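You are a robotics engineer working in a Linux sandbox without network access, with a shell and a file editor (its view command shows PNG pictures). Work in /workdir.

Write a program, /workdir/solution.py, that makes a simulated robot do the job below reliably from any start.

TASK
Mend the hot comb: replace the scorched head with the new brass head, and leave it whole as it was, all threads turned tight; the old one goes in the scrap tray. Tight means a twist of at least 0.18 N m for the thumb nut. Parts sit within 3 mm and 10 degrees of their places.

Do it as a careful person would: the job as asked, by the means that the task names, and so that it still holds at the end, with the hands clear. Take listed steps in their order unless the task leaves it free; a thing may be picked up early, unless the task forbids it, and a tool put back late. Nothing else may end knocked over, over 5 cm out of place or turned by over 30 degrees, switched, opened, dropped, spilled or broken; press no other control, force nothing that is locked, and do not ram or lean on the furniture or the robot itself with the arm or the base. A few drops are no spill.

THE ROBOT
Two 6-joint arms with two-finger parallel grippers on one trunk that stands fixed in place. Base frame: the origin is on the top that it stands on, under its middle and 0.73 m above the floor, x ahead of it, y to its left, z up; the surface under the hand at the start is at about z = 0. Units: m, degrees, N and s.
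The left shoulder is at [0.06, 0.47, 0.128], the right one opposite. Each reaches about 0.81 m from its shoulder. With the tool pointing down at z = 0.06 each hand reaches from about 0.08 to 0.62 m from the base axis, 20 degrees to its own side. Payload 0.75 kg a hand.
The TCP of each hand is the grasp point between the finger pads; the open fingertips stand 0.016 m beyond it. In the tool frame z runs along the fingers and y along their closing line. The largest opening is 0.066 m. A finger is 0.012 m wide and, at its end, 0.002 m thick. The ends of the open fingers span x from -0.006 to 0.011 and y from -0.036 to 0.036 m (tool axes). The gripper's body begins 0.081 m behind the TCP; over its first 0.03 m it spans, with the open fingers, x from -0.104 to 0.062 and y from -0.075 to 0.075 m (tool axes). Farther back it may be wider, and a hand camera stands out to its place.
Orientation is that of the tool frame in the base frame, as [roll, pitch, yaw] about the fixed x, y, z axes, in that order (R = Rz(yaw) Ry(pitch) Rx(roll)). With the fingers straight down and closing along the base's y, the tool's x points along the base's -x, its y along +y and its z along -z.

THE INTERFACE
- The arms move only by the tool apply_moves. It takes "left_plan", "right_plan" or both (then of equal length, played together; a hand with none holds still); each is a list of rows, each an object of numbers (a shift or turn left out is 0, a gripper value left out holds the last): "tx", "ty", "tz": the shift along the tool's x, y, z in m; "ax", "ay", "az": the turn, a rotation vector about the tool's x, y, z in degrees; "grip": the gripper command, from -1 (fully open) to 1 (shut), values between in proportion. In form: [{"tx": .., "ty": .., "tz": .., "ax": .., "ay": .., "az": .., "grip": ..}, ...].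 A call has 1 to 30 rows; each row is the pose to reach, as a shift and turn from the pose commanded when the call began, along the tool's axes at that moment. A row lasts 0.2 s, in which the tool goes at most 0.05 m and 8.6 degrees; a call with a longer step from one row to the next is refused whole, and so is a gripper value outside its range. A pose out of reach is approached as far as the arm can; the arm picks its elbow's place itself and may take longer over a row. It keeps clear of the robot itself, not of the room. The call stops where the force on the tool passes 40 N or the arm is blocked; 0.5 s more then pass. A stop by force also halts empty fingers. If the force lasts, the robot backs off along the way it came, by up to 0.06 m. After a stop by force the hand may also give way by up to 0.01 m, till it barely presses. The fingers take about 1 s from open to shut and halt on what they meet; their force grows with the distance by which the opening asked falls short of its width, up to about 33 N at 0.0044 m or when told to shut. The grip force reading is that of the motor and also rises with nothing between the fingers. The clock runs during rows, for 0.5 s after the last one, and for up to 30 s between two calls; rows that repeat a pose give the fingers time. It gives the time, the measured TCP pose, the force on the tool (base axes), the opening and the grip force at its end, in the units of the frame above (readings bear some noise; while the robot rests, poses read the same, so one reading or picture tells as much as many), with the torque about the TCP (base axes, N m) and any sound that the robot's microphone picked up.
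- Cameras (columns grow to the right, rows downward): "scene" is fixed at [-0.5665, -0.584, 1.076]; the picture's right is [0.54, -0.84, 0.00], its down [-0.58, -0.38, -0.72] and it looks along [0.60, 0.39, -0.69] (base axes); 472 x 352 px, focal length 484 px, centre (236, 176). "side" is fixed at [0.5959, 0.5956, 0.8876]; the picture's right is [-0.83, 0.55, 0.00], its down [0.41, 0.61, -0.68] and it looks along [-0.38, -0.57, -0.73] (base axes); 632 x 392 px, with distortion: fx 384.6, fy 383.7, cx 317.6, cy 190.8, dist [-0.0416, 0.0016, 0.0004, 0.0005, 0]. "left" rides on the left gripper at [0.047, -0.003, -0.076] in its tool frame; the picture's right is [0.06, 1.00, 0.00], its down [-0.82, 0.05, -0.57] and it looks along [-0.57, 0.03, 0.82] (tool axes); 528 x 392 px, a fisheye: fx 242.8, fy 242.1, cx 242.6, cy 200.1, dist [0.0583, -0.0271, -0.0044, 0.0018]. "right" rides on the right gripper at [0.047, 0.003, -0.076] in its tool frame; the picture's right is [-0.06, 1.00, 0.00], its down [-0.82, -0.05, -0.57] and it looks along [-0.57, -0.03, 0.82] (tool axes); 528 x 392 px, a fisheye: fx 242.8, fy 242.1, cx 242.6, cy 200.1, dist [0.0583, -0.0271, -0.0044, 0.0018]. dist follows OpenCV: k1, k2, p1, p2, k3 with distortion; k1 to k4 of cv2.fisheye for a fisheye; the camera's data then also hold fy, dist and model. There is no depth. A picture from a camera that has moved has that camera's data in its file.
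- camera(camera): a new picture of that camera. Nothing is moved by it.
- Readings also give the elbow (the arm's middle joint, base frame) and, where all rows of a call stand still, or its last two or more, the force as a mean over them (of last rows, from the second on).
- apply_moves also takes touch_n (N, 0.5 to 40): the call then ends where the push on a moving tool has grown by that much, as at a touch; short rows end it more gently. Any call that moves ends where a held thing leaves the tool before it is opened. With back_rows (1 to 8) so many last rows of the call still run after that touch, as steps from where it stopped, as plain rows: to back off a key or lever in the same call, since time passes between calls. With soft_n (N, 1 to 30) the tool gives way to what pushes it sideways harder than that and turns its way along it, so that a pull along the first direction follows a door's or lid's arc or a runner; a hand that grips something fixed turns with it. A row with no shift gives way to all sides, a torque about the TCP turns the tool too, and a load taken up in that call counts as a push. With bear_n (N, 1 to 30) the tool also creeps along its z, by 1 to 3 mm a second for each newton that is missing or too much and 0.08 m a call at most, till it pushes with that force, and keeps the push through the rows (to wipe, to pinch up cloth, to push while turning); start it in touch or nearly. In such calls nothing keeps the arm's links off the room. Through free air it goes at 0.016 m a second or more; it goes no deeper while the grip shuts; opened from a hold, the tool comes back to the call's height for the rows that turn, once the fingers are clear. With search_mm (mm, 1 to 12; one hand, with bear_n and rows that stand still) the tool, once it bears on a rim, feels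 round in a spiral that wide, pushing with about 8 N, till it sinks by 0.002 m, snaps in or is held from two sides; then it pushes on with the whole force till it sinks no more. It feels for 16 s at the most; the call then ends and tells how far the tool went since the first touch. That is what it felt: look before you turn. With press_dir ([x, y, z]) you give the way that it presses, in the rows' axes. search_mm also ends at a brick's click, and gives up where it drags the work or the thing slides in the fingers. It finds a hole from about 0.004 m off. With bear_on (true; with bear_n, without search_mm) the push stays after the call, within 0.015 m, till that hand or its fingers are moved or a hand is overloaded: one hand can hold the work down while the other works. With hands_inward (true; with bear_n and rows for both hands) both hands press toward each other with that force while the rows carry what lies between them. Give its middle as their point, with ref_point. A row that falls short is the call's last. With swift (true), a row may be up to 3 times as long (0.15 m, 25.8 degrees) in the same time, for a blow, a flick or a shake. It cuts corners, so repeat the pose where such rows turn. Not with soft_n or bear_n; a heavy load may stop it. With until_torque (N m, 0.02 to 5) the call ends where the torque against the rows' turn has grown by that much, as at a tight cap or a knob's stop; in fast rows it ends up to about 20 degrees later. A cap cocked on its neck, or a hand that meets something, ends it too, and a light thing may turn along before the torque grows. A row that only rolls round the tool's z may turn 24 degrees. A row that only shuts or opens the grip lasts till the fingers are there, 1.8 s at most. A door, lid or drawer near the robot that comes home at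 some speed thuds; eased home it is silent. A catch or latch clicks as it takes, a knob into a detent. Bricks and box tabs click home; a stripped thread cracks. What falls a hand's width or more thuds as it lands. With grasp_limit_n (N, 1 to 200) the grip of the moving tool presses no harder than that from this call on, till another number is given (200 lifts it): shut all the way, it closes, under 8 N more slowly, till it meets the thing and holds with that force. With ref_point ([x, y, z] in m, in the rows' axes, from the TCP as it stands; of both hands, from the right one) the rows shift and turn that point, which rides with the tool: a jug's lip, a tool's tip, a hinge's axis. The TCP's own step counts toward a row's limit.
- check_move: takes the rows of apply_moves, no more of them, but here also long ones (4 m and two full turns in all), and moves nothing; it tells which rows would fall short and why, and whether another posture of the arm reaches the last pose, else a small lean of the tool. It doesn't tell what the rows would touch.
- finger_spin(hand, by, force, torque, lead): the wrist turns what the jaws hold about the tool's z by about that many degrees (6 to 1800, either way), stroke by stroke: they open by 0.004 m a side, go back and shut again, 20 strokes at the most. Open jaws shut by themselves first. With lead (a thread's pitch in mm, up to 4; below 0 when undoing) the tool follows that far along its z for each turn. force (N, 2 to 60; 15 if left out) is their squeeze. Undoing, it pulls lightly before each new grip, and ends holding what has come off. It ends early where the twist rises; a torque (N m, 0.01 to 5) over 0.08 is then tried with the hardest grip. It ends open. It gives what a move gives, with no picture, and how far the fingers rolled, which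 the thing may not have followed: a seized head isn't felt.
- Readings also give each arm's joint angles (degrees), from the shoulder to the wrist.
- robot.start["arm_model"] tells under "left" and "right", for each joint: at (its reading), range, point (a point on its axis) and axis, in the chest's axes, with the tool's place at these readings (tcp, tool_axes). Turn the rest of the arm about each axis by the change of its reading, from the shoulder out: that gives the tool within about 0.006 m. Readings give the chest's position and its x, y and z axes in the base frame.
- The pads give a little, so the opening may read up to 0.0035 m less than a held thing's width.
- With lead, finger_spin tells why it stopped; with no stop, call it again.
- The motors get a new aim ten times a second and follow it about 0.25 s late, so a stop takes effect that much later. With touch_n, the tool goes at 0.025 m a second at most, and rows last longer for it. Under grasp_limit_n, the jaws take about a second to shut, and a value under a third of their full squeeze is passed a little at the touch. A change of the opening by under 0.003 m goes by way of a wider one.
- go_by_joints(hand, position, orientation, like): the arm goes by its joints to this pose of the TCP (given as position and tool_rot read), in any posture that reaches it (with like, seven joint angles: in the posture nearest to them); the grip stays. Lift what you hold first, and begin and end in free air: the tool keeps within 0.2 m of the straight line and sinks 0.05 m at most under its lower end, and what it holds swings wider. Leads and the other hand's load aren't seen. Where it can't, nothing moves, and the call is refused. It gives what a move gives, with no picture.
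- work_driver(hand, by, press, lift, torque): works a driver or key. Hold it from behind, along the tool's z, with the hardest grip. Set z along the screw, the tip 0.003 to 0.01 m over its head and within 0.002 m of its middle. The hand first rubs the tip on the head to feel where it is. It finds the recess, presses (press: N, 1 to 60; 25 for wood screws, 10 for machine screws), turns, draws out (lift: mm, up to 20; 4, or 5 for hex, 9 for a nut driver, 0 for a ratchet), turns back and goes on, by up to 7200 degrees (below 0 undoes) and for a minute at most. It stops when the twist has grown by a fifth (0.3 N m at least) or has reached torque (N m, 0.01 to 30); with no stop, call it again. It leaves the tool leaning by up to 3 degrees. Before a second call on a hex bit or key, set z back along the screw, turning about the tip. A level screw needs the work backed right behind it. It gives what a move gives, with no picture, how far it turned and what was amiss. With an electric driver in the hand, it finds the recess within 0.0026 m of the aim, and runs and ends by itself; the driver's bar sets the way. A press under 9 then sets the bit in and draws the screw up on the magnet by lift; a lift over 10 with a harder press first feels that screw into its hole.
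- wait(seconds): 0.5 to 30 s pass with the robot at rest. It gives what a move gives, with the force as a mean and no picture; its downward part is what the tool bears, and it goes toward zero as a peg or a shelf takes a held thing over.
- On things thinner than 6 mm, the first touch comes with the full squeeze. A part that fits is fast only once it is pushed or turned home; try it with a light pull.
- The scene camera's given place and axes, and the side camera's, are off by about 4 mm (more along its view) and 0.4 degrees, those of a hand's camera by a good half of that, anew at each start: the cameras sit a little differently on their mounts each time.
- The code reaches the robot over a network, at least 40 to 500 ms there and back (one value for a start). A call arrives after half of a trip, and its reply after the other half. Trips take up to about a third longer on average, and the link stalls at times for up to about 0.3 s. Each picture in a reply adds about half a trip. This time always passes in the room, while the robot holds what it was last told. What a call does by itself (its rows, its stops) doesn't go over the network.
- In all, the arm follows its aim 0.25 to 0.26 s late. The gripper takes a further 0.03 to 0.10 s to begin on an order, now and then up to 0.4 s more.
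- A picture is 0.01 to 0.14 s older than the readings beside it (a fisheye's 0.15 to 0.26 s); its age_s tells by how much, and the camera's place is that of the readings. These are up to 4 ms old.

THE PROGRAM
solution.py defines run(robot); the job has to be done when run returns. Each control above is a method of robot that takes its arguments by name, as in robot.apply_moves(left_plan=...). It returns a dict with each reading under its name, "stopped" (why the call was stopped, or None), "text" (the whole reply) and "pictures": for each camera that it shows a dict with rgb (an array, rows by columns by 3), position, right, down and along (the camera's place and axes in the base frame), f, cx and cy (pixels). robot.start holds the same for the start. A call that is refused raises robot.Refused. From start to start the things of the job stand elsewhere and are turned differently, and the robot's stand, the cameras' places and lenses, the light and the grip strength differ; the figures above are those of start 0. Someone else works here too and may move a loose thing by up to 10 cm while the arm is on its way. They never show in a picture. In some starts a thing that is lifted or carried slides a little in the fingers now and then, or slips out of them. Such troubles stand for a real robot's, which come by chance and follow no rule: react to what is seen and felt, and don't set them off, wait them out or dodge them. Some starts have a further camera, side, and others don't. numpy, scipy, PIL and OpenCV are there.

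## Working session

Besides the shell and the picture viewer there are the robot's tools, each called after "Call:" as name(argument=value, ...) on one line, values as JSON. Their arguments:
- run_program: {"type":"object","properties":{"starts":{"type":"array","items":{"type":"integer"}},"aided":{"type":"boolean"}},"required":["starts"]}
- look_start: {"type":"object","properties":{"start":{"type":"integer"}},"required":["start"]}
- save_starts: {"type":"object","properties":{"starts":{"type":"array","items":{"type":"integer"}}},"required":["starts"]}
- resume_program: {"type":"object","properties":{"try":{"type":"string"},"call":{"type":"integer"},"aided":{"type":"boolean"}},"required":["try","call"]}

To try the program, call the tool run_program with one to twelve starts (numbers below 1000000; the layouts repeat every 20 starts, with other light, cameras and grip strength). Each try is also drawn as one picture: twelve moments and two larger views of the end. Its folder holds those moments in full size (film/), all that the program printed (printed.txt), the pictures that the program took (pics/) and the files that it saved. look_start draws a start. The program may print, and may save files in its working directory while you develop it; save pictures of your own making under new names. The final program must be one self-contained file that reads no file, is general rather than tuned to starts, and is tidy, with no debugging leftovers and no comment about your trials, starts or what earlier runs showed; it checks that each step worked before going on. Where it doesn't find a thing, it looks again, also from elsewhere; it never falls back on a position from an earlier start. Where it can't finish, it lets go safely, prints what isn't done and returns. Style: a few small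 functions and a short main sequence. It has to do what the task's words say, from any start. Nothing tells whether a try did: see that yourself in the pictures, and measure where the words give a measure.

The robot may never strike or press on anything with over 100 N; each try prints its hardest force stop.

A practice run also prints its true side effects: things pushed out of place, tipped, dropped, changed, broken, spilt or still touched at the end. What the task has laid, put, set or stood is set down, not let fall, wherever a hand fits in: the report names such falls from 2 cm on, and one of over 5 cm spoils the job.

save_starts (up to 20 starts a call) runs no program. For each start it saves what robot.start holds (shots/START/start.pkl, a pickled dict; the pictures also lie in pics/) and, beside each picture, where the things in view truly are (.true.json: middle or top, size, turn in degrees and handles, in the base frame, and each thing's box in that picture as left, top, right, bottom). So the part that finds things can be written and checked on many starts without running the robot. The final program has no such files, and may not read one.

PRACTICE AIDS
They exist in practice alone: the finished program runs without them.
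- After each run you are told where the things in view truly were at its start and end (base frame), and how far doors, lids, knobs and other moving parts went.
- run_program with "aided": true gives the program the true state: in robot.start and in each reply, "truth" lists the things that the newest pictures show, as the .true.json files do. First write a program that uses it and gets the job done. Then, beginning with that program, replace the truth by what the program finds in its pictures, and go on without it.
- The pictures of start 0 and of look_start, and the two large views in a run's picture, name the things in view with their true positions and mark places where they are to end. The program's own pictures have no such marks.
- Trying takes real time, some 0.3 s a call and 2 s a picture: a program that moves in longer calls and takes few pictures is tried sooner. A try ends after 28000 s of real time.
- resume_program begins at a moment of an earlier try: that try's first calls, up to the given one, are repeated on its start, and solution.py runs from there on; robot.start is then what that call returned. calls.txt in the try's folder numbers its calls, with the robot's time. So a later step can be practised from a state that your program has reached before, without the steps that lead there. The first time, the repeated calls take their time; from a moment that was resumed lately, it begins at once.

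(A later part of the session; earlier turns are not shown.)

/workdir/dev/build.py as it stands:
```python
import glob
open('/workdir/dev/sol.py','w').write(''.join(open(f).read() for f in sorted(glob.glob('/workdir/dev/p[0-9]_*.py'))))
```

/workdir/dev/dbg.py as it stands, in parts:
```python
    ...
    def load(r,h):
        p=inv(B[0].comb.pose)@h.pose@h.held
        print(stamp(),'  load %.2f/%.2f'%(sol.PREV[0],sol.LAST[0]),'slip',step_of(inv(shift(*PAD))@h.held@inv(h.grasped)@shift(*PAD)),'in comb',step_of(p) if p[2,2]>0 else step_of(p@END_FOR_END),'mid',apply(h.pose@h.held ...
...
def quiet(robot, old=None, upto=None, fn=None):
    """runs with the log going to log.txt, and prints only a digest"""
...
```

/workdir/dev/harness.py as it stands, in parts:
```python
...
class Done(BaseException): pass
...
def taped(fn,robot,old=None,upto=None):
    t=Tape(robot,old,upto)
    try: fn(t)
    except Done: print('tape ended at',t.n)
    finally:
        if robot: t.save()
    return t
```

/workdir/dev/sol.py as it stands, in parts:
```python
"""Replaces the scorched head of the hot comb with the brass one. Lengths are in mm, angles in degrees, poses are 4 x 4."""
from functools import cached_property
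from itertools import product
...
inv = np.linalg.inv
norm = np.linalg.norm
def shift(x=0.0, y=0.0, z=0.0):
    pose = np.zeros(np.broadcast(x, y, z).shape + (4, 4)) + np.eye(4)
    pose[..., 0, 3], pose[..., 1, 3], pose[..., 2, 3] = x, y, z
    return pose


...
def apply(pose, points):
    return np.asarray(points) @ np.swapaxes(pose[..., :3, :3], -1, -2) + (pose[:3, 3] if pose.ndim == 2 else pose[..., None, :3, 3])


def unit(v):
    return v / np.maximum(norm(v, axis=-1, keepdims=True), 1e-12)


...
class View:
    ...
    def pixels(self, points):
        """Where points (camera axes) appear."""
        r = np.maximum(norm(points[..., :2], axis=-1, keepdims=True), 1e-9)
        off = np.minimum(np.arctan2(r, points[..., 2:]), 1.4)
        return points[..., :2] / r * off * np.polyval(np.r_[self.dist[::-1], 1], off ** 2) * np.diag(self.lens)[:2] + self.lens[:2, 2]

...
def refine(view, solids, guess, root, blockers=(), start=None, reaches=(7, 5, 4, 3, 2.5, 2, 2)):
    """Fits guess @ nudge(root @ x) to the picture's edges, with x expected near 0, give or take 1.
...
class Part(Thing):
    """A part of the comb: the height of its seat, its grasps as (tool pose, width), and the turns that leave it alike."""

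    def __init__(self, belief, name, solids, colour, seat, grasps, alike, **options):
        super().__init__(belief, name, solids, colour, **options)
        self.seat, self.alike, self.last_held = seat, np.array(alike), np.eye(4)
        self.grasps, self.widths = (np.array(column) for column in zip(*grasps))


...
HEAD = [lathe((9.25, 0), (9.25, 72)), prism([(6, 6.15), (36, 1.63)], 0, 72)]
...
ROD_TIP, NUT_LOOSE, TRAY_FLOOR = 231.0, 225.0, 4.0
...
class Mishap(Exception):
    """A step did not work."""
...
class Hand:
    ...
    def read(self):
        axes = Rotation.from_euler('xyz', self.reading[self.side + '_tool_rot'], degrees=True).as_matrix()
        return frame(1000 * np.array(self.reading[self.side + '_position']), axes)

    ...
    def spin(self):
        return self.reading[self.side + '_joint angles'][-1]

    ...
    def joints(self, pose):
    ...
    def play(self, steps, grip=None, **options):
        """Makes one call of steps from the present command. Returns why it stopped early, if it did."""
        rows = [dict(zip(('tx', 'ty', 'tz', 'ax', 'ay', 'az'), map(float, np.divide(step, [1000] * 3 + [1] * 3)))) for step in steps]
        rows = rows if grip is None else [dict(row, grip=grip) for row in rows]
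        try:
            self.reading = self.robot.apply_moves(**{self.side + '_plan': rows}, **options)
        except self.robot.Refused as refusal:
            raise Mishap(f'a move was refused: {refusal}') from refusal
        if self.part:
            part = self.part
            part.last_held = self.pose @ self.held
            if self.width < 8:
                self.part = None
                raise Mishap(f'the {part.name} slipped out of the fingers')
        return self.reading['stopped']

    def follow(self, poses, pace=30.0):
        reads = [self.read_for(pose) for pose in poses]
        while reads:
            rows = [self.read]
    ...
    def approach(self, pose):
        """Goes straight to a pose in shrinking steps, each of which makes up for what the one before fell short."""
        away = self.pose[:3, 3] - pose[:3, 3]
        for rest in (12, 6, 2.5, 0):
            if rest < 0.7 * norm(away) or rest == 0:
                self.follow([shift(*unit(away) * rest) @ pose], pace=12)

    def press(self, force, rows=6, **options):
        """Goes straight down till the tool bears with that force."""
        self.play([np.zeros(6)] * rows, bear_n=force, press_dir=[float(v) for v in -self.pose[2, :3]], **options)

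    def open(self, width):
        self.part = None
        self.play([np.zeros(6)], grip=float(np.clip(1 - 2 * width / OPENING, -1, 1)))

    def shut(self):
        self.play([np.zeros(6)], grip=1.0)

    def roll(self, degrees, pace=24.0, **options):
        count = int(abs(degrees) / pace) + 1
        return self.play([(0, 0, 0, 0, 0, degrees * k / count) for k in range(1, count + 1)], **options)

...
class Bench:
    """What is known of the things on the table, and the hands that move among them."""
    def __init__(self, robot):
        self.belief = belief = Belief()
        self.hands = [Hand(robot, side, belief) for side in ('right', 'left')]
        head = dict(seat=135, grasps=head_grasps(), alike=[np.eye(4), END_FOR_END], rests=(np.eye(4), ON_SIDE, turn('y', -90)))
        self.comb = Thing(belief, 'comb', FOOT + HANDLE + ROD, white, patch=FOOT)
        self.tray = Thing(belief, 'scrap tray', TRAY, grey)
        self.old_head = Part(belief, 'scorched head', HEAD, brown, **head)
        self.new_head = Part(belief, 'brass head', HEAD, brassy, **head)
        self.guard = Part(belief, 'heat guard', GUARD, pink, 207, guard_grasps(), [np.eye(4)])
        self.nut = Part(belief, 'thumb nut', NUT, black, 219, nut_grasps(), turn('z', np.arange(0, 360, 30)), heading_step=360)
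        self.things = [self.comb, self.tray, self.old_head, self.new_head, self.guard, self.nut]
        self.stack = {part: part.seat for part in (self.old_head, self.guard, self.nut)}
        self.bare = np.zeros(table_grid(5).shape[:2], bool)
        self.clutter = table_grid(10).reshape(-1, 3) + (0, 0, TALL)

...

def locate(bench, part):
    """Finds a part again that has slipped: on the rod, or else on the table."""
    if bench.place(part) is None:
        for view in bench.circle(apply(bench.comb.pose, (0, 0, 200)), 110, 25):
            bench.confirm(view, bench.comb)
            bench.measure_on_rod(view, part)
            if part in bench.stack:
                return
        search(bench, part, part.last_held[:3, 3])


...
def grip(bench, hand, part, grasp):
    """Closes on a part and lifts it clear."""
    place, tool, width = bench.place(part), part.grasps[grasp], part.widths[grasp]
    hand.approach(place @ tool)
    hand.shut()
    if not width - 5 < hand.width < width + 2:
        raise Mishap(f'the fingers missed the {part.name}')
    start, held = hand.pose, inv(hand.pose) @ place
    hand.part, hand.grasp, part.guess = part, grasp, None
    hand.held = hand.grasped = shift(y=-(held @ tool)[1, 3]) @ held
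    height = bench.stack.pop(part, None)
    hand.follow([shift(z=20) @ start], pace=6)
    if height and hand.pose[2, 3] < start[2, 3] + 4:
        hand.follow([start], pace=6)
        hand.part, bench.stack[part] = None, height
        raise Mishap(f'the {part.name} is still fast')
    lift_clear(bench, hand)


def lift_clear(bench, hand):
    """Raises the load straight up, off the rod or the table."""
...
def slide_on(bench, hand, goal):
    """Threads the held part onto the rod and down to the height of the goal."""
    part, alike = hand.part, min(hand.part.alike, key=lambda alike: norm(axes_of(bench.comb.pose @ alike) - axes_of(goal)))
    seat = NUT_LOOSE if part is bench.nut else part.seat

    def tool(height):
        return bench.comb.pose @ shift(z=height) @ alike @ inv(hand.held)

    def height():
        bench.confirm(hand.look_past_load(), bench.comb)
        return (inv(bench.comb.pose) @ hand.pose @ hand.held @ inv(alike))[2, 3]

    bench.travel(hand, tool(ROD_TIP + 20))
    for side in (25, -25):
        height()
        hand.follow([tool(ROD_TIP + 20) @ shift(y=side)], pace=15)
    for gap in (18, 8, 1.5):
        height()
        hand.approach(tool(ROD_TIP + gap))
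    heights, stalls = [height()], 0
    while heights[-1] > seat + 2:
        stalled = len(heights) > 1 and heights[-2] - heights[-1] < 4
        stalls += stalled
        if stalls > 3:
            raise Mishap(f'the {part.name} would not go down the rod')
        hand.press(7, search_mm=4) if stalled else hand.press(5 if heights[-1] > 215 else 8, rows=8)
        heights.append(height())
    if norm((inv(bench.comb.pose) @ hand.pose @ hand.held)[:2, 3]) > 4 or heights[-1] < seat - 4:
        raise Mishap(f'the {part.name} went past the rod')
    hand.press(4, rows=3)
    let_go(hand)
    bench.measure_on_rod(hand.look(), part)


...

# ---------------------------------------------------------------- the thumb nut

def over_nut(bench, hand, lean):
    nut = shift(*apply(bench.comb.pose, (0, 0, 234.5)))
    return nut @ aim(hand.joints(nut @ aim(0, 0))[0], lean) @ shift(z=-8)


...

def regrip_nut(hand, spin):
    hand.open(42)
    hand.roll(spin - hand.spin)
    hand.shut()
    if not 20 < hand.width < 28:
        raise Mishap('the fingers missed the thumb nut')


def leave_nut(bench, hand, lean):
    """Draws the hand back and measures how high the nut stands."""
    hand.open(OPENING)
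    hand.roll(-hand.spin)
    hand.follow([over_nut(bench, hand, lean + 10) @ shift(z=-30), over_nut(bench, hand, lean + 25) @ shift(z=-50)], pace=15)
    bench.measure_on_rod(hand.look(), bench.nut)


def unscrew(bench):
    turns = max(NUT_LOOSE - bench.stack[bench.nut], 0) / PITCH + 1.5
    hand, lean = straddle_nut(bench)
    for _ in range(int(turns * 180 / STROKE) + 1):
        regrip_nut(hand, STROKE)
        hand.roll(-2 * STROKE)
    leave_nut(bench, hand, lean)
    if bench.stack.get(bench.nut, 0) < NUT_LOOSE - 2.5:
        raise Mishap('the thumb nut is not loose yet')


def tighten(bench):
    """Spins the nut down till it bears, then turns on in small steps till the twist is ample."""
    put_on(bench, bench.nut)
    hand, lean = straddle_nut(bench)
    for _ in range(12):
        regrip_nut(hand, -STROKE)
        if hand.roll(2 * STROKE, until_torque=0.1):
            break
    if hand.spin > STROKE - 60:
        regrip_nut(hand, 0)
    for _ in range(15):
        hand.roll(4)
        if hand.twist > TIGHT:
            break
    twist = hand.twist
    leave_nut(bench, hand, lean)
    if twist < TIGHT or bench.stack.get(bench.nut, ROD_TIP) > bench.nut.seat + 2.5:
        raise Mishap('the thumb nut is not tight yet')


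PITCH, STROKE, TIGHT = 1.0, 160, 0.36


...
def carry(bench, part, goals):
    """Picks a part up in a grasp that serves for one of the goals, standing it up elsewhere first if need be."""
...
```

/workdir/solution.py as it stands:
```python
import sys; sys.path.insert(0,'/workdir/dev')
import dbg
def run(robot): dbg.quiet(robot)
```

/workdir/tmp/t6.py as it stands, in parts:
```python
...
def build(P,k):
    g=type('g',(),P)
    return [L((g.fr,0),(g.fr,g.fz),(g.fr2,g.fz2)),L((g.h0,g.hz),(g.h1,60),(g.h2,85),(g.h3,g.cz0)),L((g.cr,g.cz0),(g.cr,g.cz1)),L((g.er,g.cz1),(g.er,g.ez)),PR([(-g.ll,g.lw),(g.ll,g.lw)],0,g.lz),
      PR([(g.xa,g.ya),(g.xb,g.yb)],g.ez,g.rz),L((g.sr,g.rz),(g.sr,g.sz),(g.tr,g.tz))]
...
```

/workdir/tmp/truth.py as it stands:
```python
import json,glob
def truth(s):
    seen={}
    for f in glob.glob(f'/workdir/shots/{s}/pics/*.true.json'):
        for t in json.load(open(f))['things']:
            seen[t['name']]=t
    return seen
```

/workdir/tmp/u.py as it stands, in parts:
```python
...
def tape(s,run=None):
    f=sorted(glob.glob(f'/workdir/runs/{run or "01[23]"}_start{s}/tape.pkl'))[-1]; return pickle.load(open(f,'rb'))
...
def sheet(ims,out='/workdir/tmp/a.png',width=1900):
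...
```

```bash
cd /workdir; grep -v -E '  (roll|shut) |see comb' runs/017_start45/log.txt | cut -c1-240 | awk -F'[][]' '$2>=160 && $2<=275' | grep -v press | head -50; python - <<'E'
import pickle,pprint
T=pickle.load(open('runs/017_start45/tape.pkl','rb'))
pprint.pprint(T[0][2]['truth'],width=220)
E
```

```text
[162]   see scorched head 0.63 |x| 0.6 at [299.4 176.1  -0. ] yaw -85.7 dhand [ 0.6 -0.1  0.   0.2  0.  -1.5]
     opt inf     opt inf     opt 43.3     opt inf     opt 14.9     opt inf     opt inf[162] PLAN brass head right w 44.8 pick [ 301.5 -157.3   14.8] lean -30 hd -104 goal [ 100. -160.   72.] lean 60 hd 18 DETOUR
[167]   see brass head 0.87 |x| 0.9 at [ 306.4 -197.3    9.2] yaw 165.4 dhand [-1.7 -1.  -2.3  0.1 -0.2 -0.1]
[170]   see brass head 0.85 |x| 1.2 at [ 306.1 -197.4    9.2] yaw 165.4 dhand [-0.2 -0.5 -0.1 -0.  -0.  -0.2]
[174]   approach [ 0.1 -0.2  0.  -0.   0.4 -0.2]  t 334.1 p [ 302.3 -159.    15. ] w 65.9 F [-4.5, -4.0, 5.1] M [-0.05, -0.19, -0.08]  
[178]   load 0.79/0.79 slip [ 1.3 -0.1  0.9 -0.7  0.2  0.2] in comb [ 31.7  82.7  38.7 -57.5  76.1 -64.8] mid [ 299.6 -160.9   37.4] truth [ 299 -162   38] y165.0 t91
[182]   load 0.87/0.87 slip [ 1.1 -0.1  1.  -1.1  0.7 -0.1] in comb [  99.1 -128.5   30.1   -0.4   -0.4   40.7] mid [ 108.5 -170.1   65.7] truth [ 109 -167   68] y-58.0 t180
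[186]   approach [-0.7 -0.1 -1.1 -0.   0.1  0.1]  t 355.1 p [  97.8 -174.4   45.5] w 43.9 F [-0.2, 0.8, 2.0] M [0.0, -0.11, 0.03]  
[191]   see brass head 0.88 |x| 1.6 at [  98.2 -159.8   -0.1] yaw -58.0 dhand [ 0.3 -2.4 -2.4 -0.4 -0.3  1.3]
     opt 8.0[191] PLAN brass head right w 18.5 pick [  99.6 -162.    33.1] lean 30 hd 122 goal [245.2 -83.9 135.3] lean 30 hd 80 direct
[196]   see brass head 0.77 |x| 0.7 at [ 100.3 -160.7   -0. ] yaw -58.4 dhand [ 2.2  1.9  0.1  0.1  0.1 -0.5]
[199]   see brass head 0.71 |x| 1.0 at [ 100.3 -160.4   -0. ] yaw -58.4 dhand [-0.4  0.2 -0.5  0.  -0.   0. ]
[203]   approach [-0.5  0.1  0.1 -0.1 -0.2  0. ]  t 383.2 p [ 101.4 -162.4   33.3] w 42.8 F [0.6, -0.2, 4.0] M [-0.11, 0.13, 0.2]  
[207]   load 0.64/0.64 slip [-1.2  0.   1.1 -0.7  0.4 -2.6] in comb [ 105.6 -131.7   30.7   -0.1   -1.2   44.4] mid [ 104.5 -175.1   66.5] truth [ 103 -175   67] y-56.0 t179
[209]   load 0.65/0.66 slip [-0.4 -0.2  0.7 -0.7  0.7 -2.1] in comb [  3.2   2.5 254.7  -0.8   0.3  -0.5] mid [ 244.  -100.8  291. ] truth [ 245 -102  290] y-100.0 t179
[211]   load 0.66/0.66 slip [-1.1 -0.1  1.2 -0.8  0.6 -2.4] in comb [ -6.1 -23.8 250.2   0.3  -0.1  -0.1] mid [219.1 -86.6 286.4] truth [220 -89 285] y-100.0 t180
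[213]   load 0.65/0.65 slip [-0.3 -0.1  0.6 -0.8  0.6 -2.3] in comb [  7.9  24.6 251.8   0.    0.3  -0. ] mid [ 264.4 -109.2  288.1] truth [ 265 -110  286] y-100.0 t180
[217]   approach [ 1.2 -0.9  2.9 -0.1  0.4  0. ]  t 401.2 p [244.3 -85.8 279.5] w 17.6 F [5.2, 6.5, 0.1] M [0.24, -0.05, -0.02]  
[218]   load 0.67/0.68 slip [-1.3 -0.1  1.4 -0.8  0.6 -2.4] in comb [ -1.5   0.8 245.7  -0.   -0.4   0.1] mid [242.8 -95.4 282.1] truth [244 -97 280] y-100.0 t180
[220]   approach [-0.2  1.   0.8  0.2 -0.2  0.1]  t 403.8 p [242.4 -86.6 272.2] w 17.6 F [5.0, 7.7, 2.8] M [-0.24, 0.0, 0.04]  
[221]   load 0.64/0.66 slip [ 1.  -0.1 -0.2 -0.9  0.7 -1.8] in comb [  2.1  -1.1 238.6  -0.2   0.1  -0.6] mid [240.2 -99.  274.8] truth [242 -98 273] y-100.0 t180
[223]   approach [-1.4 -0.3 -4.1  0.1 -0.6 -0.1]  t 406.5 p [243.9 -85.6 270.4] w 17.6 F [1.5, 3.0, 2.6] M [-0.21, 0.04, -0.02]  
[224]   load 0.67/0.67 slip [-1.  -0.1  1.2 -0.8  0.6 -2.2] in comb [ -1.9   0.6 236.6   0.4   0.7   0.4] mid [242.3 -95.7 272.8] truth [243 -97 271] y-99.0 t179
[226]   load 0.66/0.67 slip [-1.3 -0.1  1.4 -0.8  0.6 -2.2] in comb [ -4.5   1.3 231.5   0.5   1.8   0.2] mid [243.3 -93.9 267.4] truth [244 -96 266] y-99.0 t178
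[228]   load 0.66/0.67 slip [-1.3 -0.1  1.4 -0.8  0.7 -2.2] in comb [ -4.7   1.4 231.7   0.5   1.9   0.2] mid [243.5 -93.8 267.6] truth [244 -96 266] y-99.0 t178
[230]   load 0.63/0.64 slip [-1.5  0.   1.4 -0.5  0.3 -1.1] in comb [ -1.2   1.7 195.7   0.5   2.2  -0.8] mid [243.  -97.4 231.4] truth [243 -99 230] y-100.0 t178
[232]   load 0.64/0.64 slip [-0.9 -0.   1.  -0.4  1.7 -0.8] in comb [ -0.9   2.  184.7   0.5   1.5  -0.9] mid [243.3 -97.5 220.7] truth [244 -99 219] y-101.0 t178
[234]   load 0.63/0.62 slip [-0.9  0.   1.3 -0.5  0.2 -0.8] in comb [ -1.7   1.9 163.    0.4   2.7  -0.8] mid [243.5 -97.5 198.6] truth [244 -99 198] y-101.0 t179
[236]   load 0.62/0.62 slip [-0.4 -0.1  0.9 -0.3  0.4 -0.7] in comb [ -1.1   1.9 139.6   0.3   2.4  -0.9] mid [243.6 -97.9 175.3] truth [244 -98 175] y-101.0 t180
[238]   load 0.61/0.61 slip [-0.5 -0.1  0.3 -0.3  0.5 -0.6] in comb [ -0.9   2.  135.7   0.3   2.9  -0.9] mid [243.6 -98.3 171.3] truth [244 -98 171] y-101.0 t180
[243]   on rod brass head 135.30164028143605 col 0.57 truth [244 -99 171] y-101.0 t179
     opt 5.0[243] PLAN heat guard right w 26.5 pick [ 340.3 -342.2   20.1] lean 20 hd 75 goal [244.4 -84.  207.3] lean 20 hd 80 direct
[245]   see heat guard 0.65 |x| 0.3 at [ 340.5 -340.9    0. ] yaw -105.4 dhand [-0.8 -0.   0.2  0.   0.  -0. ]
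[248]   see heat guard 0.62 |x| 1.1 at [ 340.1 -341.     0.1] yaw -105.4 dhand [-0.1  0.2  0.8  0.1  0.  -0. ]
[252]   approach [-0.8 -1.1  0.3  0.1 -0.2  0.1]  t 451.9 p [ 341.3 -341.2   20.1] w 50.6 F [1.3, -0.4, 4.4] M [-0.04, 0.15, 0.12]  
[256]   load 0.76/0.76 slip [-1.5 -0.1 -0.6 -0.  -0.5  0.7] in comb [238.4 133.   29.5  -2.   -0.   -5.9] mid [ 331.5 -354.    36.1] truth [ 329 -355   36] y-106.0 t1
[259]   load 0.77/0.77 slip [-1.6 -0.1 -0.6 -0.2 -0.5  0.9] in comb [ -4.5   2.2 246.8  -0.1  -1.2  -0.1] mid [244.9 -92.4 253.4] truth [246 -95 253] y-100.0 t2
[261]   load 0.76/0.76 slip [-1.4 -0.1 -0.8 -0.1 -0.   0.8] in comb [  1.8 -26.1 251.3   0.1  -0.4   0.3] mid [215.9 -93.7 257.5] truth [217 -97 256] y-99.0 t1
[263]   load 0.83/0.83 slip [-1.4 -0.1 -0.8 -0.3  0.   0.9] in comb [  2.   22.4 255.6  -0.    0.5  -0.1] mid [ 263.5 -102.5  261.9] truth [ 264 -105  260] y-100.0 t1
[267]   approach [ 0.1 -0.7  0.6  0.2 -0.  -0. ]  t 472.0 p [244.4 -84.7 267. ] w 25.4 F [5.5, 9.7, 5.1] M [-0.17, 0.19, 0.05]  
[268]   load 0.76/0.76 slip [-1.5 -0.1 -0.6 -0.3 -0.2  0.9] in comb [ -0.3   0.8 248.3   0.2   0.3  -0. ] mid [242.7 -96.4 254.5] truth [244 -99 253] y-100.0 t1
[271]   approach [ 0.5  1.1 -0.5 -0.1  0.1 -0.3]  t 475.6 p [242.5 -85.2 257.9] w 25.4 F [2.8, 7.3, 3.1] M [-0.23, 0.03, -0.01]  
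[272]   load 0.74/0.74 slip [-1.4 -0.1 -0.7 -0.3 -0.1  0.9] in comb [  0.8  -1.1 239.3   0.   -0.3   0.3] mid [240.8 -97.1 245.6] truth [ 241 -100  244] y-100.0 t1
[274]   approach [-0.8  0.4 -0.2  0.1 -0.  -0.1]  t 478.1 p [243.5 -84.1 251.6] w 25.4 F [3.2, 6.5, 3.5] M [-0.25, 0.09, 0.02]  
[275]   load 0.76/0.76 slip [-1.5 -0.1 -0.6 -0.3 -0.2  1. ] in comb [ -0.7  -0.4 232.9   0.    0.2   0. ] mid [241.7 -95.8 239.1] truth [242 -99 238] y-100.0 t1
[{'centre': [0.3, -0.158, 0.007], 'foot_top_z': [-0.007, 0.02], 'name': 'brass head', 'size': [0.045, 0.018, 0.072], 'tilt': 90, 'yaw': 165.0},
 {'centre': [0.244, -0.098, 0.213], 'foot_top_z': [0.207, 0.219], 'name': 'heat guard', 'size': [0.052, 0.027, 0.012], 'tilt': 0, 'yaw': -100.0},
 {'centre': [0.246, -0.085, 0.229], 'foot_top_z': [0.219, 0.239], 'name': 'thumb nut', 'size': [0.027, 0.027, 0.02], 'tilt': 0, 'yaw': -100.0},
 {'centre': [0.244, -0.099, 0.171], 'foot_top_z': [0.135, 0.207], 'name': 'scorched head', 'size': [0.045, 0.018, 0.072], 'tilt': 0, 'yaw': -100.0},
 {'name': 'scrap', 'size': [0.144, 0.114], 'top': [0.301, 0.159, 0.004], 'yaw': -100.0},
 {'centre': [0.262, 0.339, 0.009], 'foot_top_z': [0.0, 0.018], 'name': 'black hair swatch', 'size': [0.028, 0.07, 0.018], 'tilt': 0, 'yaw': 176.0},
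 {'centre': [0.212, -0.272, 0.017], 'foot_top_z': [0.0, 0.034], 'name': 'peg block', 'size': [0.09, 0.06, 0.034], 'tilt': 0, 'yaw': -100.0},
 {'centre': [0.301, 0.159, 0.013], 'foot_top_z': [0.0, 0.025], 'name': 'scrap tray', 'size': [0.15, 0.12, 0.025], 'tilt': 0, 'yaw': -100.0},
 {'centre': [0.499, 0.143, 0.133], 'foot_top_z': [0.0, 0.265], 'name': 'leaflet', 'size': [0.42, 0.193, 0.265], 'tilt': 0, 'yaw': -104.0}]
```

```bash
cd /workdir; cat tmp/u.py | head -40; python - <<'E'
import pickle,numpy as np,cv2
T=pickle.load(open('runs/017_start45/tape.pkl','rb')); U=pickle.load(open('runs/017_start50/tape.pkl','rb'))
ims=[]
for tp,i in ((T,170),(U,266),(T,199),(U,296),(T,191),(U,288)):
    p=list(tp[i][2]['pictures'].values())[0]; im=np.asarray(p['rgb'])[40:330,90:400]
    ims.append(cv2.resize(im,None,fx=1.9,fy=1.9,interpolation=cv2.INTER_CUBIC))
s=np.vstack([np.hstack(ims[0::2]),np.hstack(ims[1::2])])
cv2.imwrite('tmp/a.png',s[...,::-1])
E
```

```text
import sys, json, pickle, glob
sys.path[:0]=['/workdir/dev','/workdir/tmp']
from sol import *
from PIL import Image
from truth import truth
np.set_printoptions(precision=2,suppress=True,linewidth=200)
def tape(s,run=None):
    f=sorted(glob.glob(f'/workdir/runs/{run or "01[23]"}_start{s}/tape.pkl'))[-1]; return pickle.load(open(f,'rb'))
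def draw(view, pts, crop=None, scale=3, cols=None, pad=15, text=None):
    rgb=view.rgb if hasattr(view,'rgb') else view
    if crop is None:
        a=np.vstack(pts); h,w=rgb.shape[:2]
        if len(a)==0: a=np.array([[0,0],[w,h]])
        crop=(int(max(0,a[:,0].min()-pad)),int(max(0,a[:,1].min()-pad)),int(min(w,a[:,0].max()+pad)),int(min(h,a[:,1].max()+pad)))
    x0,y0,x1,y1=crop
    if scale>20: scale=scale/max(x1-x0,y1-y0)
    im=cv2.resize(rgb[y0:y1,x0:x1],None,fx=scale,fy=scale,interpolation=cv2.INTER_CUBIC)
    cols=cols or [(0,255,0),(255,0,0),(255,255,0),(0,255,255),(255,0,255)]
    for k,P in enumerate(pts):
        for x,y in P:
            cv2.circle(im,(int(round((x-x0+.5)*scale-.5)),int(round((y-y0+.5)*scale-.5))),1 if scale>2.5 else 0,cols[k%len(cols)],-1)
    if text: cv2.putText(im,text,(2,12),cv2.FONT_HERSHEY_PLAIN,1,(255,255,0),1)
    return im
def sheet(ims,out='/workdir/tmp/a.png',width=1900):
    rows=[[]];x=0
    for i in ims:
        if i.ndim==2: i=np.dstack([i]*3)
        if x+i.shape[1]>width and rows[-1]: rows.append([]);x=0
        rows[-1].append(i);x+=i.shape[1]+4
    H=sum(max(i.shape[0] for i in r)+4 for r in rows); W=max(sum(i.shape[1]+4 for i in r) for r in rows)
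    S=np.zeros((H,W,3),np.uint8);y=0
    for r in rows:
        x=0
        for i in r: S[y:y+i.shape[0],x:x+i.shape[1]]=i;x+=i.shape[1]+4
        y+=max(i.shape[0] for i in r)+4
    Image.fromarray(S).save(out)
```

View /workdir/tmp/a.png

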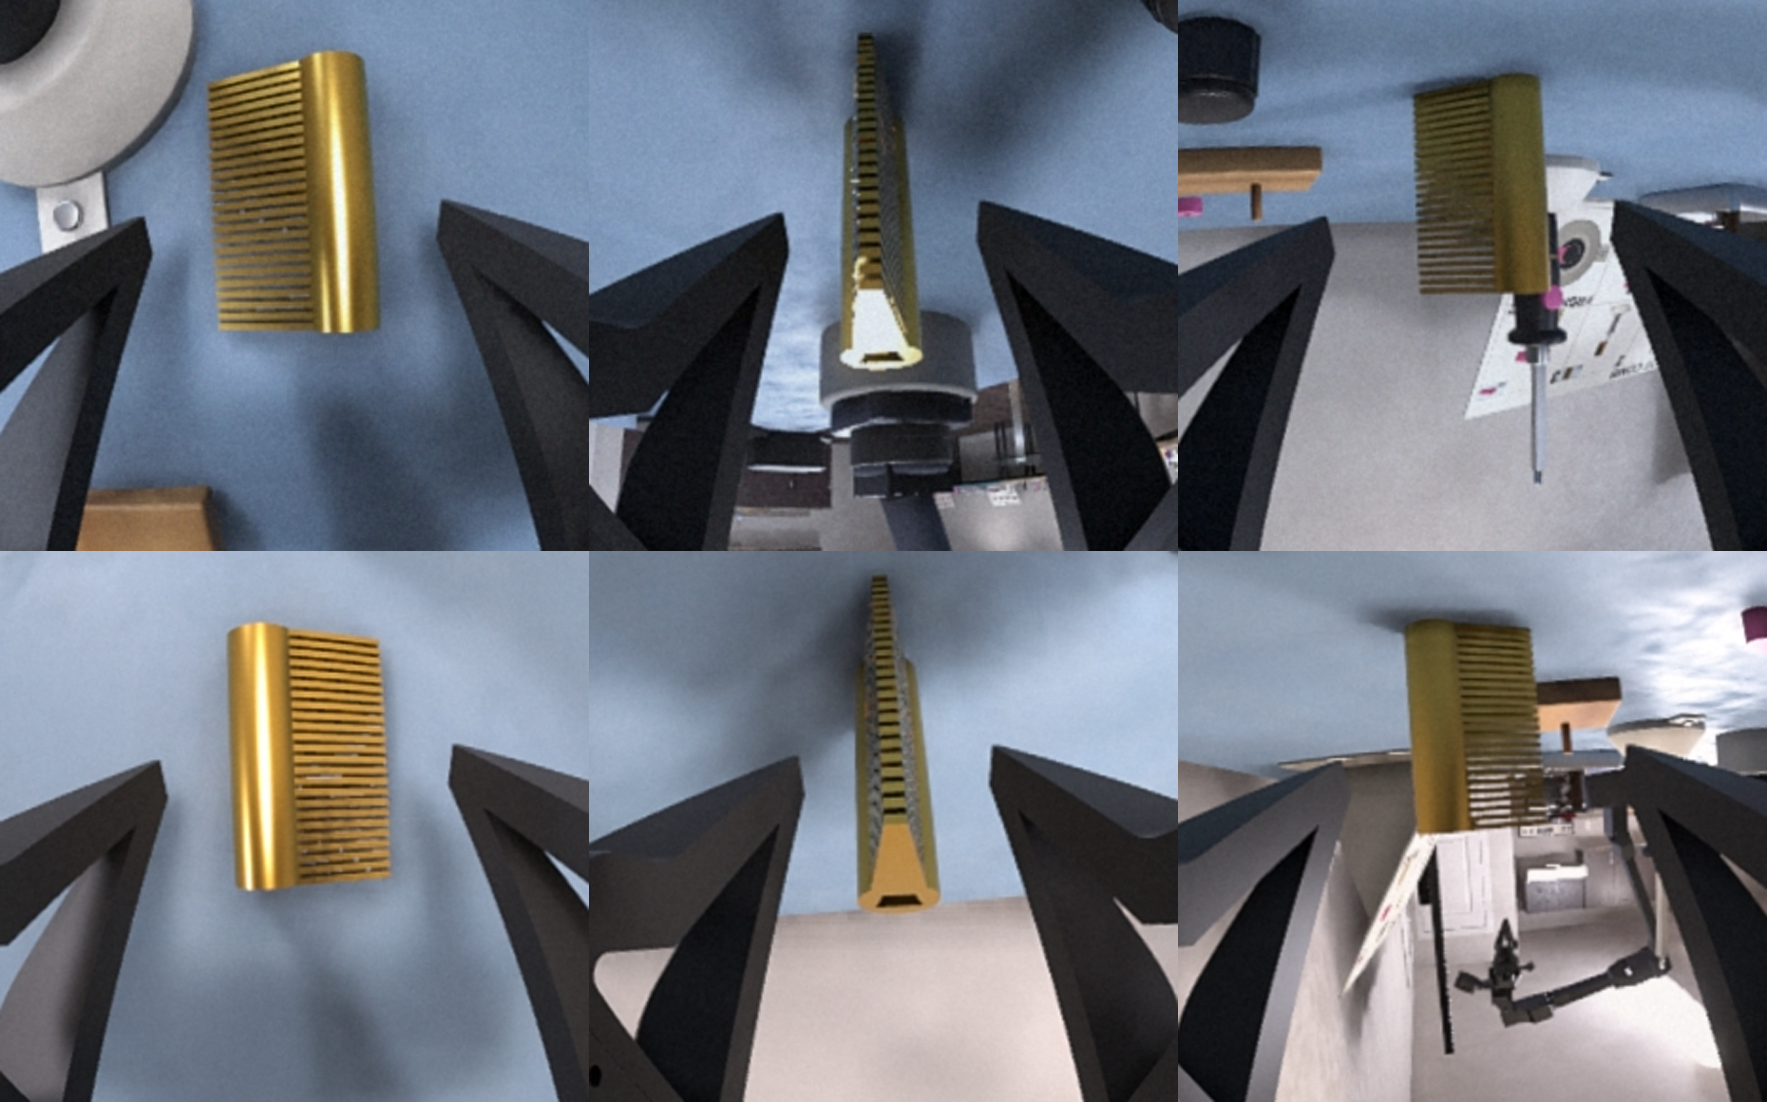

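```bash
cd /workdir; cat > tmp/e1.py <<'E'
import sys; sys.path[:0]=['/workdir/dev','/workdir/tmp']
from u import *
import sol, harness, io, contextlib
out=[]
for run,calls in (('017_start45',(167,170,191)),('017_start50',(263,266,288))):
    f=sol.Bench.confirm; f=getattr(f,'orig',f)
    T=[]
    def g(b,view,thing):
        r=f(b,view,thing)
        if T[0].n in calls:
            pose=inv(view.pose)@thing.pose
            _,pose,_,_=refine(view,HEAD,pose,np.diag([1,1,1,1,1,1.]),view.blockers)
            eye=inv(pose)[:3,3]; sd=np.sign(eye[1])
            X,Z=np.meshgrid(np.arange(-12,40,.12),np.arange(78,-6,-.12))
            Y=sd*np.where(X>7.1,6.15-(X-6)*4.52/30,np.sqrt(np.maximum(9.25**2-X**2,0)))
            px=view.pixels(apply(pose,np.dstack([X,Y,Z]))).astype(np.float32)
            im=cv2.remap(view.rgb,px[...,0],px[...,1],cv2.INTER_CUBIC)
            for z in (0,72): im[int((78-z)/.12),::6]=(255,0,0)
            out.append(im); print(run,T[0].n,sd,thing.pose[2,:3])
        if T[0].n>=max(calls): raise harness.Done()
        return r
    g.orig=f; sol.Bench.confirm=g
    def main(t): T.append(t); sol.run(t)
    harness.taped(main,None,f'/workdir/runs/{run}/tape.pkl')
sheet(out,width=1400)
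E
python tmp/e1.py
```

```text
017_start45 167 1.0 [-0.21  0.98  0.  ]
017_start45 170 1.0 [-0.21  0.98  0.  ]
017_start45 191 -1.0 [0. 0. 1.]
tape ended at 191
Trying again: the brass head would not go down the rod.
Trying again: the brass head slipped out of the fingers.
017_start50 263 1.0 [-0.21  0.98 -0.  ]
017_start50 266 1.0 [-0.21  0.98 -0.  ]
017_start50 288 1.0 [-0. -0.  1.]
tape ended at 288
```

View /workdir/tmp/a.png

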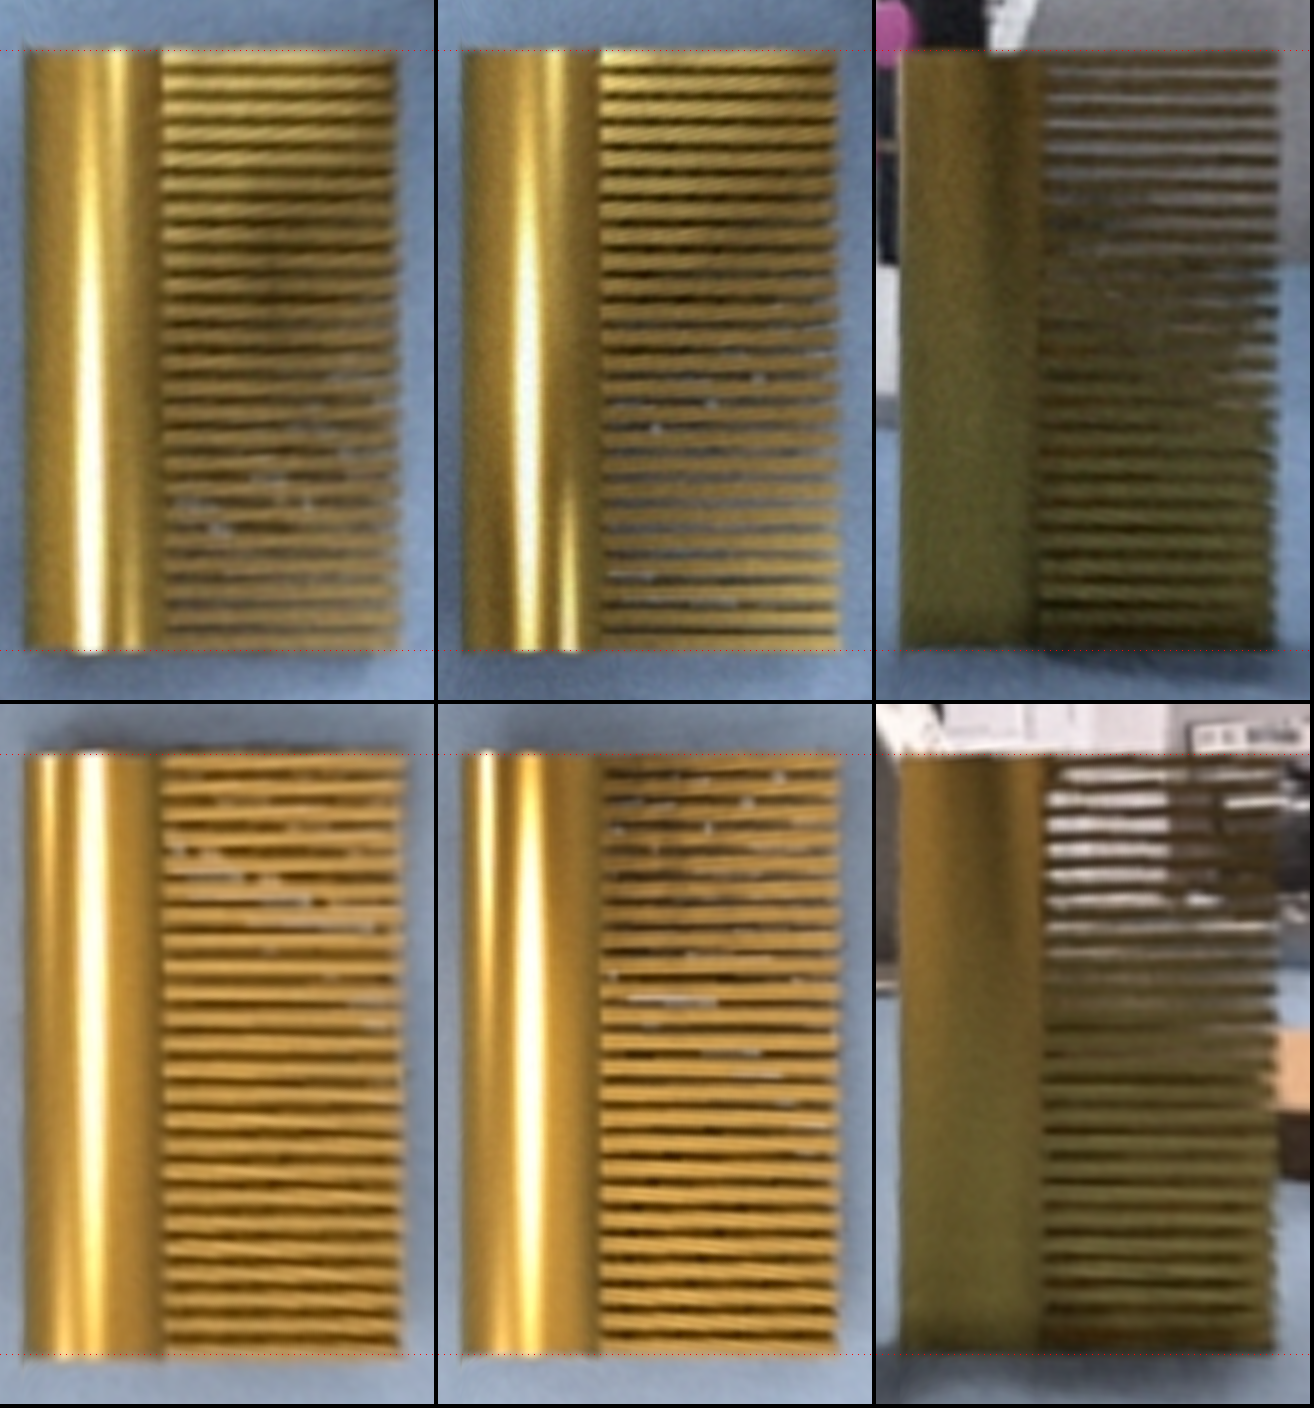

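```bash
cd /workdir; nproc; mkdir -p old; cp dev/sol.py old/sol_017.py; python - <<'E'
import re
def sub(f,a,b,n=1):
    s=open(f).read(); assert s.count(a)>=1,(f,a); open(f,'w').write(s.replace(a,b) if n==0 else s.replace(a,b,n))
H='dev/p4_hand.py'; J='dev/p6_job.py'; T='dev/p3_things.py'; B='dev/p5_bench.py'
sub(H,"return self.reading[self.side + '_joint angles'][-1]","return self.joints(self.read)[-1]")
sub(H,"""                self.follow([shift(*unit(away) * rest) @ pose], pace=12)
""","""                self.follow([shift(*unit(away) * rest) @ pose], pace=12)
        self.settle(pose[:3, 3])

    def settle(self, position):
        \"\"\"Corrects the tool's position if the joints' friction has left it too far off.\"\"\"
        for _ in range(4):
            miss = position - self.pose[:3, 3]
            if norm(miss) < 3:
                break
            self.follow([shift(*0.8 * miss) @ self.pose], pace=12)
""")
sub(T,"""    \"\"\"A part of the comb: the height of its seat, its grasps as (tool pose, width), and the turns that leave it alike.\"\"\"

    def __init__(self, belief, name, solids, colour, seat, grasps, alike, **options):
        super().__init__(belief, name, solids, colour, **options)
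        self.seat, self.alike, self.last_held = seat, np.array(alike), np.eye(4)
""","""    \"\"\"A part of the comb: the height of its seat and that below which nothing can catch it on its way there,
    its grasps as (tool pose, width), and the turns that leave it alike.\"\"\"

    def __init__(self, belief, name, solids, colour, heights, grasps, alike, **options):
        super().__init__(belief, name, solids, colour, **options)
        self.seat, self.uncaught = heights
        self.alike, self.last_held = np.array(alike), np.eye(4)
""")
sub(B,"seat=135,","heights=(135, 141),"); sub(B,"pink, 207,","pink, (207, 212),"); sub(B,"black, 219,","black, (219, 228),")
sub(J,"""    start, held = hand.pose, inv(hand.pose) @ place
    hand.part, hand.grasp, part.guess = part, grasp, None
    hand.held = hand.grasped = shift(y=-(held @ tool)[1, 3]) @ held
    height = bench.stack.pop(part, None)
    hand.follow([shift(z=20) @ start], pace=6)
    if height and hand.pose[2, 3] < start[2, 3] + 4:
        hand.follow([start], pace=6)
        hand.part, bench.stack[part] = None, height
        raise Mishap(f'the {part.name} is still fast')
    lift_clear(bench, hand)
""","""    start, held = hand.pose, inv(hand.pose) @ place
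    with suppress(Mishap):
        hand.follow([shift(z=20) @ start], pace=6)
    if part in bench.stack and hand.pose[2, 3] < start[2, 3] + 4:
        hand.follow([start], pace=6)
        raise Mishap(f'the {part.name} is still fast')
    bench.stack.pop(part, None)
    hand.part, hand.grasp, part.guess = part, grasp, None
    hand.held = hand.grasped = shift(y=-(held @ tool)[1, 3]) @ held
    hand.check_load()
    lift_clear(bench, hand)
""")
sub('dev/p1_geo.py',"from functools","from contextlib import suppress\nfrom functools")
sub(H,"""        if self.part:
            part = self.part
            part.last_held = self.pose @ self.held
            if self.width < 8:
                self.part = None
                raise Mishap(f'the {part.name} slipped out of the fingers')
        return self.reading['stopped']
""","""        if self.part:
            self.check_load()
        return self.reading['stopped']

    def check_load(self):
        part = self.part
        part.last_held = self.pose @ self.held
        if self.width < 8:
            self.part = None
            raise Mishap(f'the {part.name} slipped out of the fingers')
""")
sub(J,"""    seat = NUT_LOOSE if part is bench.nut else part.seat

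    def tool""","""
    def tool""")
sub(J,"while heights[-1] > seat + 2:","while heights[-1] > part.uncaught:")
sub(J,"""        hand.press(7, search_mm=4) if stalled else hand.press(5 if heights[-1] > 215 else 8, rows=8)
""","""        if stalled:
            hand.press(7, search_mm=4)
        else:
            hand.press(5 if heights[-1] > 215 else 8, rows=8)
""")
sub(J,"heights[-1] < seat - 4:","heights[-1] < part.seat - 4:")
sub(J,"hand.press(4, rows=3)","hand.press(5, rows=4)")
sub(J,"""def regrip_nut(hand, spin):
    hand.open(42)
    hand.roll(spin - hand.spin)
    hand.shut()
""","""def regrip_nut(bench, hand, lean, spin):
    hand.open(42)
    hand.roll(spin - hand.spin)
    hand.settle(over_nut(bench, hand, lean)[:3, 3])
    hand.shut()
""")
sub(J,"regrip_nut(hand, STROKE)","regrip_nut(bench, hand, lean, STROKE)")
sub(J,"NUT_LOOSE - 2.5:","NUT_LOOSE - 3.5:")
sub(J,"""    for _ in range(12):
        regrip_nut(hand, -STROKE)
        if hand.roll(2 * STROKE, until_torque=0.1):
            break
    if hand.spin > STROKE - 60:
        regrip_nut(hand, 0)
    for _ in range(15):
        hand.roll(4)
        if hand.twist > TIGHT:
            break
    twist = hand.twist
    leave_nut(bench, hand, lean)
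    if twist < TIGHT or bench.stack.get(bench.nut, ROD_TIP) > bench.nut.seat + 2.5:
        raise Mishap('the thumb nut is not tight yet')


PITCH, STROKE, TIGHT = 1.0, 160, 0.36
""","""    tight = False
    for _ in range(12):
        regrip_nut(bench, hand, lean, -STROKE)
        tight = hand.roll(2 * STROKE, until_torque=0.1) and wind_up(hand)
        if tight:
            break
    leave_nut(bench, hand, lean)
    if not tight or bench.stack.get(bench.nut, ROD_TIP) > bench.nut.seat + 2.5:
        raise Mishap('the thumb nut is not tight yet')
""")
sub(J,'''def tighten(bench):
    """Spins the nut down till it bears, then turns on in small steps till the twist is ample."""''','''def wind_up(hand):
    """Turns on in small steps as far as the wrist can, while the twist grows. Returns whether it became ample."""
    for step in range(15):
        if hand.spin > STROKE + 5 or (step > 5 and hand.twist < 0.12):
            break
        hand.roll(4)
        if hand.twist > TIGHT:
            return True
    return False


def tighten(bench):
    """Puts the nut on, spins it down till it bears, and winds it up."""''')
sub(J,"""# ---------------------------------------------------------------- the thumb nut
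""","""# ---------------------------------------------------------------- the thumb nut

PITCH, STROKE = 1.0, 160
TIGHT = 0.36  # N m at the wrist: twice what is asked, for the wrist's friction shows in it

""")
sub(J,"""    seat = NUT_LOOSE if part is bench.nut else part.seat
    locate(bench, part)
    if bench.stack.get(part, np.inf) > seat + 2.5:
        slide_on(bench, *carry(bench, part, bench.comb.pose @ shift(z=seat) @ part.alike))
    if bench.stack.get(part, np.inf) > seat + 2.5:
""","""    locate(bench, part)
    if bench.stack.get(part, np.inf) > part.uncaught:
        slide_on(bench, *carry(bench, part, bench.comb.pose @ shift(z=part.seat) @ part.alike))
    if bench.stack.get(part, np.inf) > part.uncaught:
""")
E
python dev/build.py; sed -n '/def plan/,$p' dev/p5_bench.py; cat tmp/d5.py
```

```text
2
    def plan(self, part, goals):
        """The hand, grasp and goal to take a part to one of the goals, or first to a spot where it can be grasped anew."""
        obstacles = self.obstacles(part)
        options = [self.cheapest(part, goals, 0, obstacles)]
        if options[0][0] > 12:
            spots, onward = self.free_spots(), np.inf
            for hand in self.hands:
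                leave = self.effort(hand, part, goals[:24], slice(None), obstacles).min(axis=0)
                chosen = np.argsort(leave)[:6]
                onward = np.minimum(onward, (self.effort(hand, part, spots, chosen, obstacles) + leave[chosen]).min(axis=1))
            for alike in part.alike[:2]:
                options.append(self.cheapest(part, spots @ alike, onward, obstacles))
                options += [self.cheapest(part, spots @ stance @ alike, 40, obstacles) for stance in part.stances[1:]]
        cost, hand, grasp, goal = min(options, key=lambda option: option[0])
        if cost > 100:
            raise Mishap(f'no hand can get at the {part.name}')
        return hand, grasp, goal


# dry planning on the survey tapes
from u import *
from dbg import *
import time
for s in map(int,sys.argv[1:]):
    R=Tape(None,glob.glob(f'/workdir/runs/014_start{s}/tape.pkl')[0]); hook(R); b=Bench(R)
    survey(b); print('START',s)
    def mv(part,goals):
        for _ in range(3):
            t0=time.time(); h,g,goal=b.plan(part,goals); b.stack.pop(part,None)
            direct=any(np.array_equal(goal,w) for w in goals)
            if goal[2,3]>100: b.stack[part]=part.seat; part.guess=None
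            else: part.put(goal,1,1)
            if time.time()-t0>2: print('   slow %.1f'%(time.time()-t0))
            if direct: break
    mv(b.nut,b.free_spots()); mv(b.guard,b.free_spots()); mv(b.old_head,in_tray(b))
    for p in (b.new_head,b.guard,b.nut): mv(p,on_comb(b,p))
```

```bash
cd /workdir; cat > dev/freeze.sh <<'E'
#!/bin/bash
# usage: freeze.sh TAG ['extra args for quiet']  -> frozen copy in old/TAG, solution.py = stub
cd /workdir; python dev/build.py; mkdir -p old/$1; cp dev/sol.py dev/harness.py old/$1/; sed "s#/workdir/dev#/workdir/old/$1#" dev/dbg.py > old/$1/dbg.py
printf "import sys; sys.path.insert(0,'/workdir/old/$1')\nimport dbg\ndef run(robot): dbg.quiet(robot$2)\n" > solution.py
E
chmod +x dev/freeze.sh; dev/freeze.sh 018; cat solution.py; python -m pyflakes dev/sol.py 2>&1 | head
```

```text
import sys; sys.path.insert(0,'/workdir/old/018')
import dbg
def run(robot): dbg.quiet(robot)
python3.13: No module named pyflakes
```

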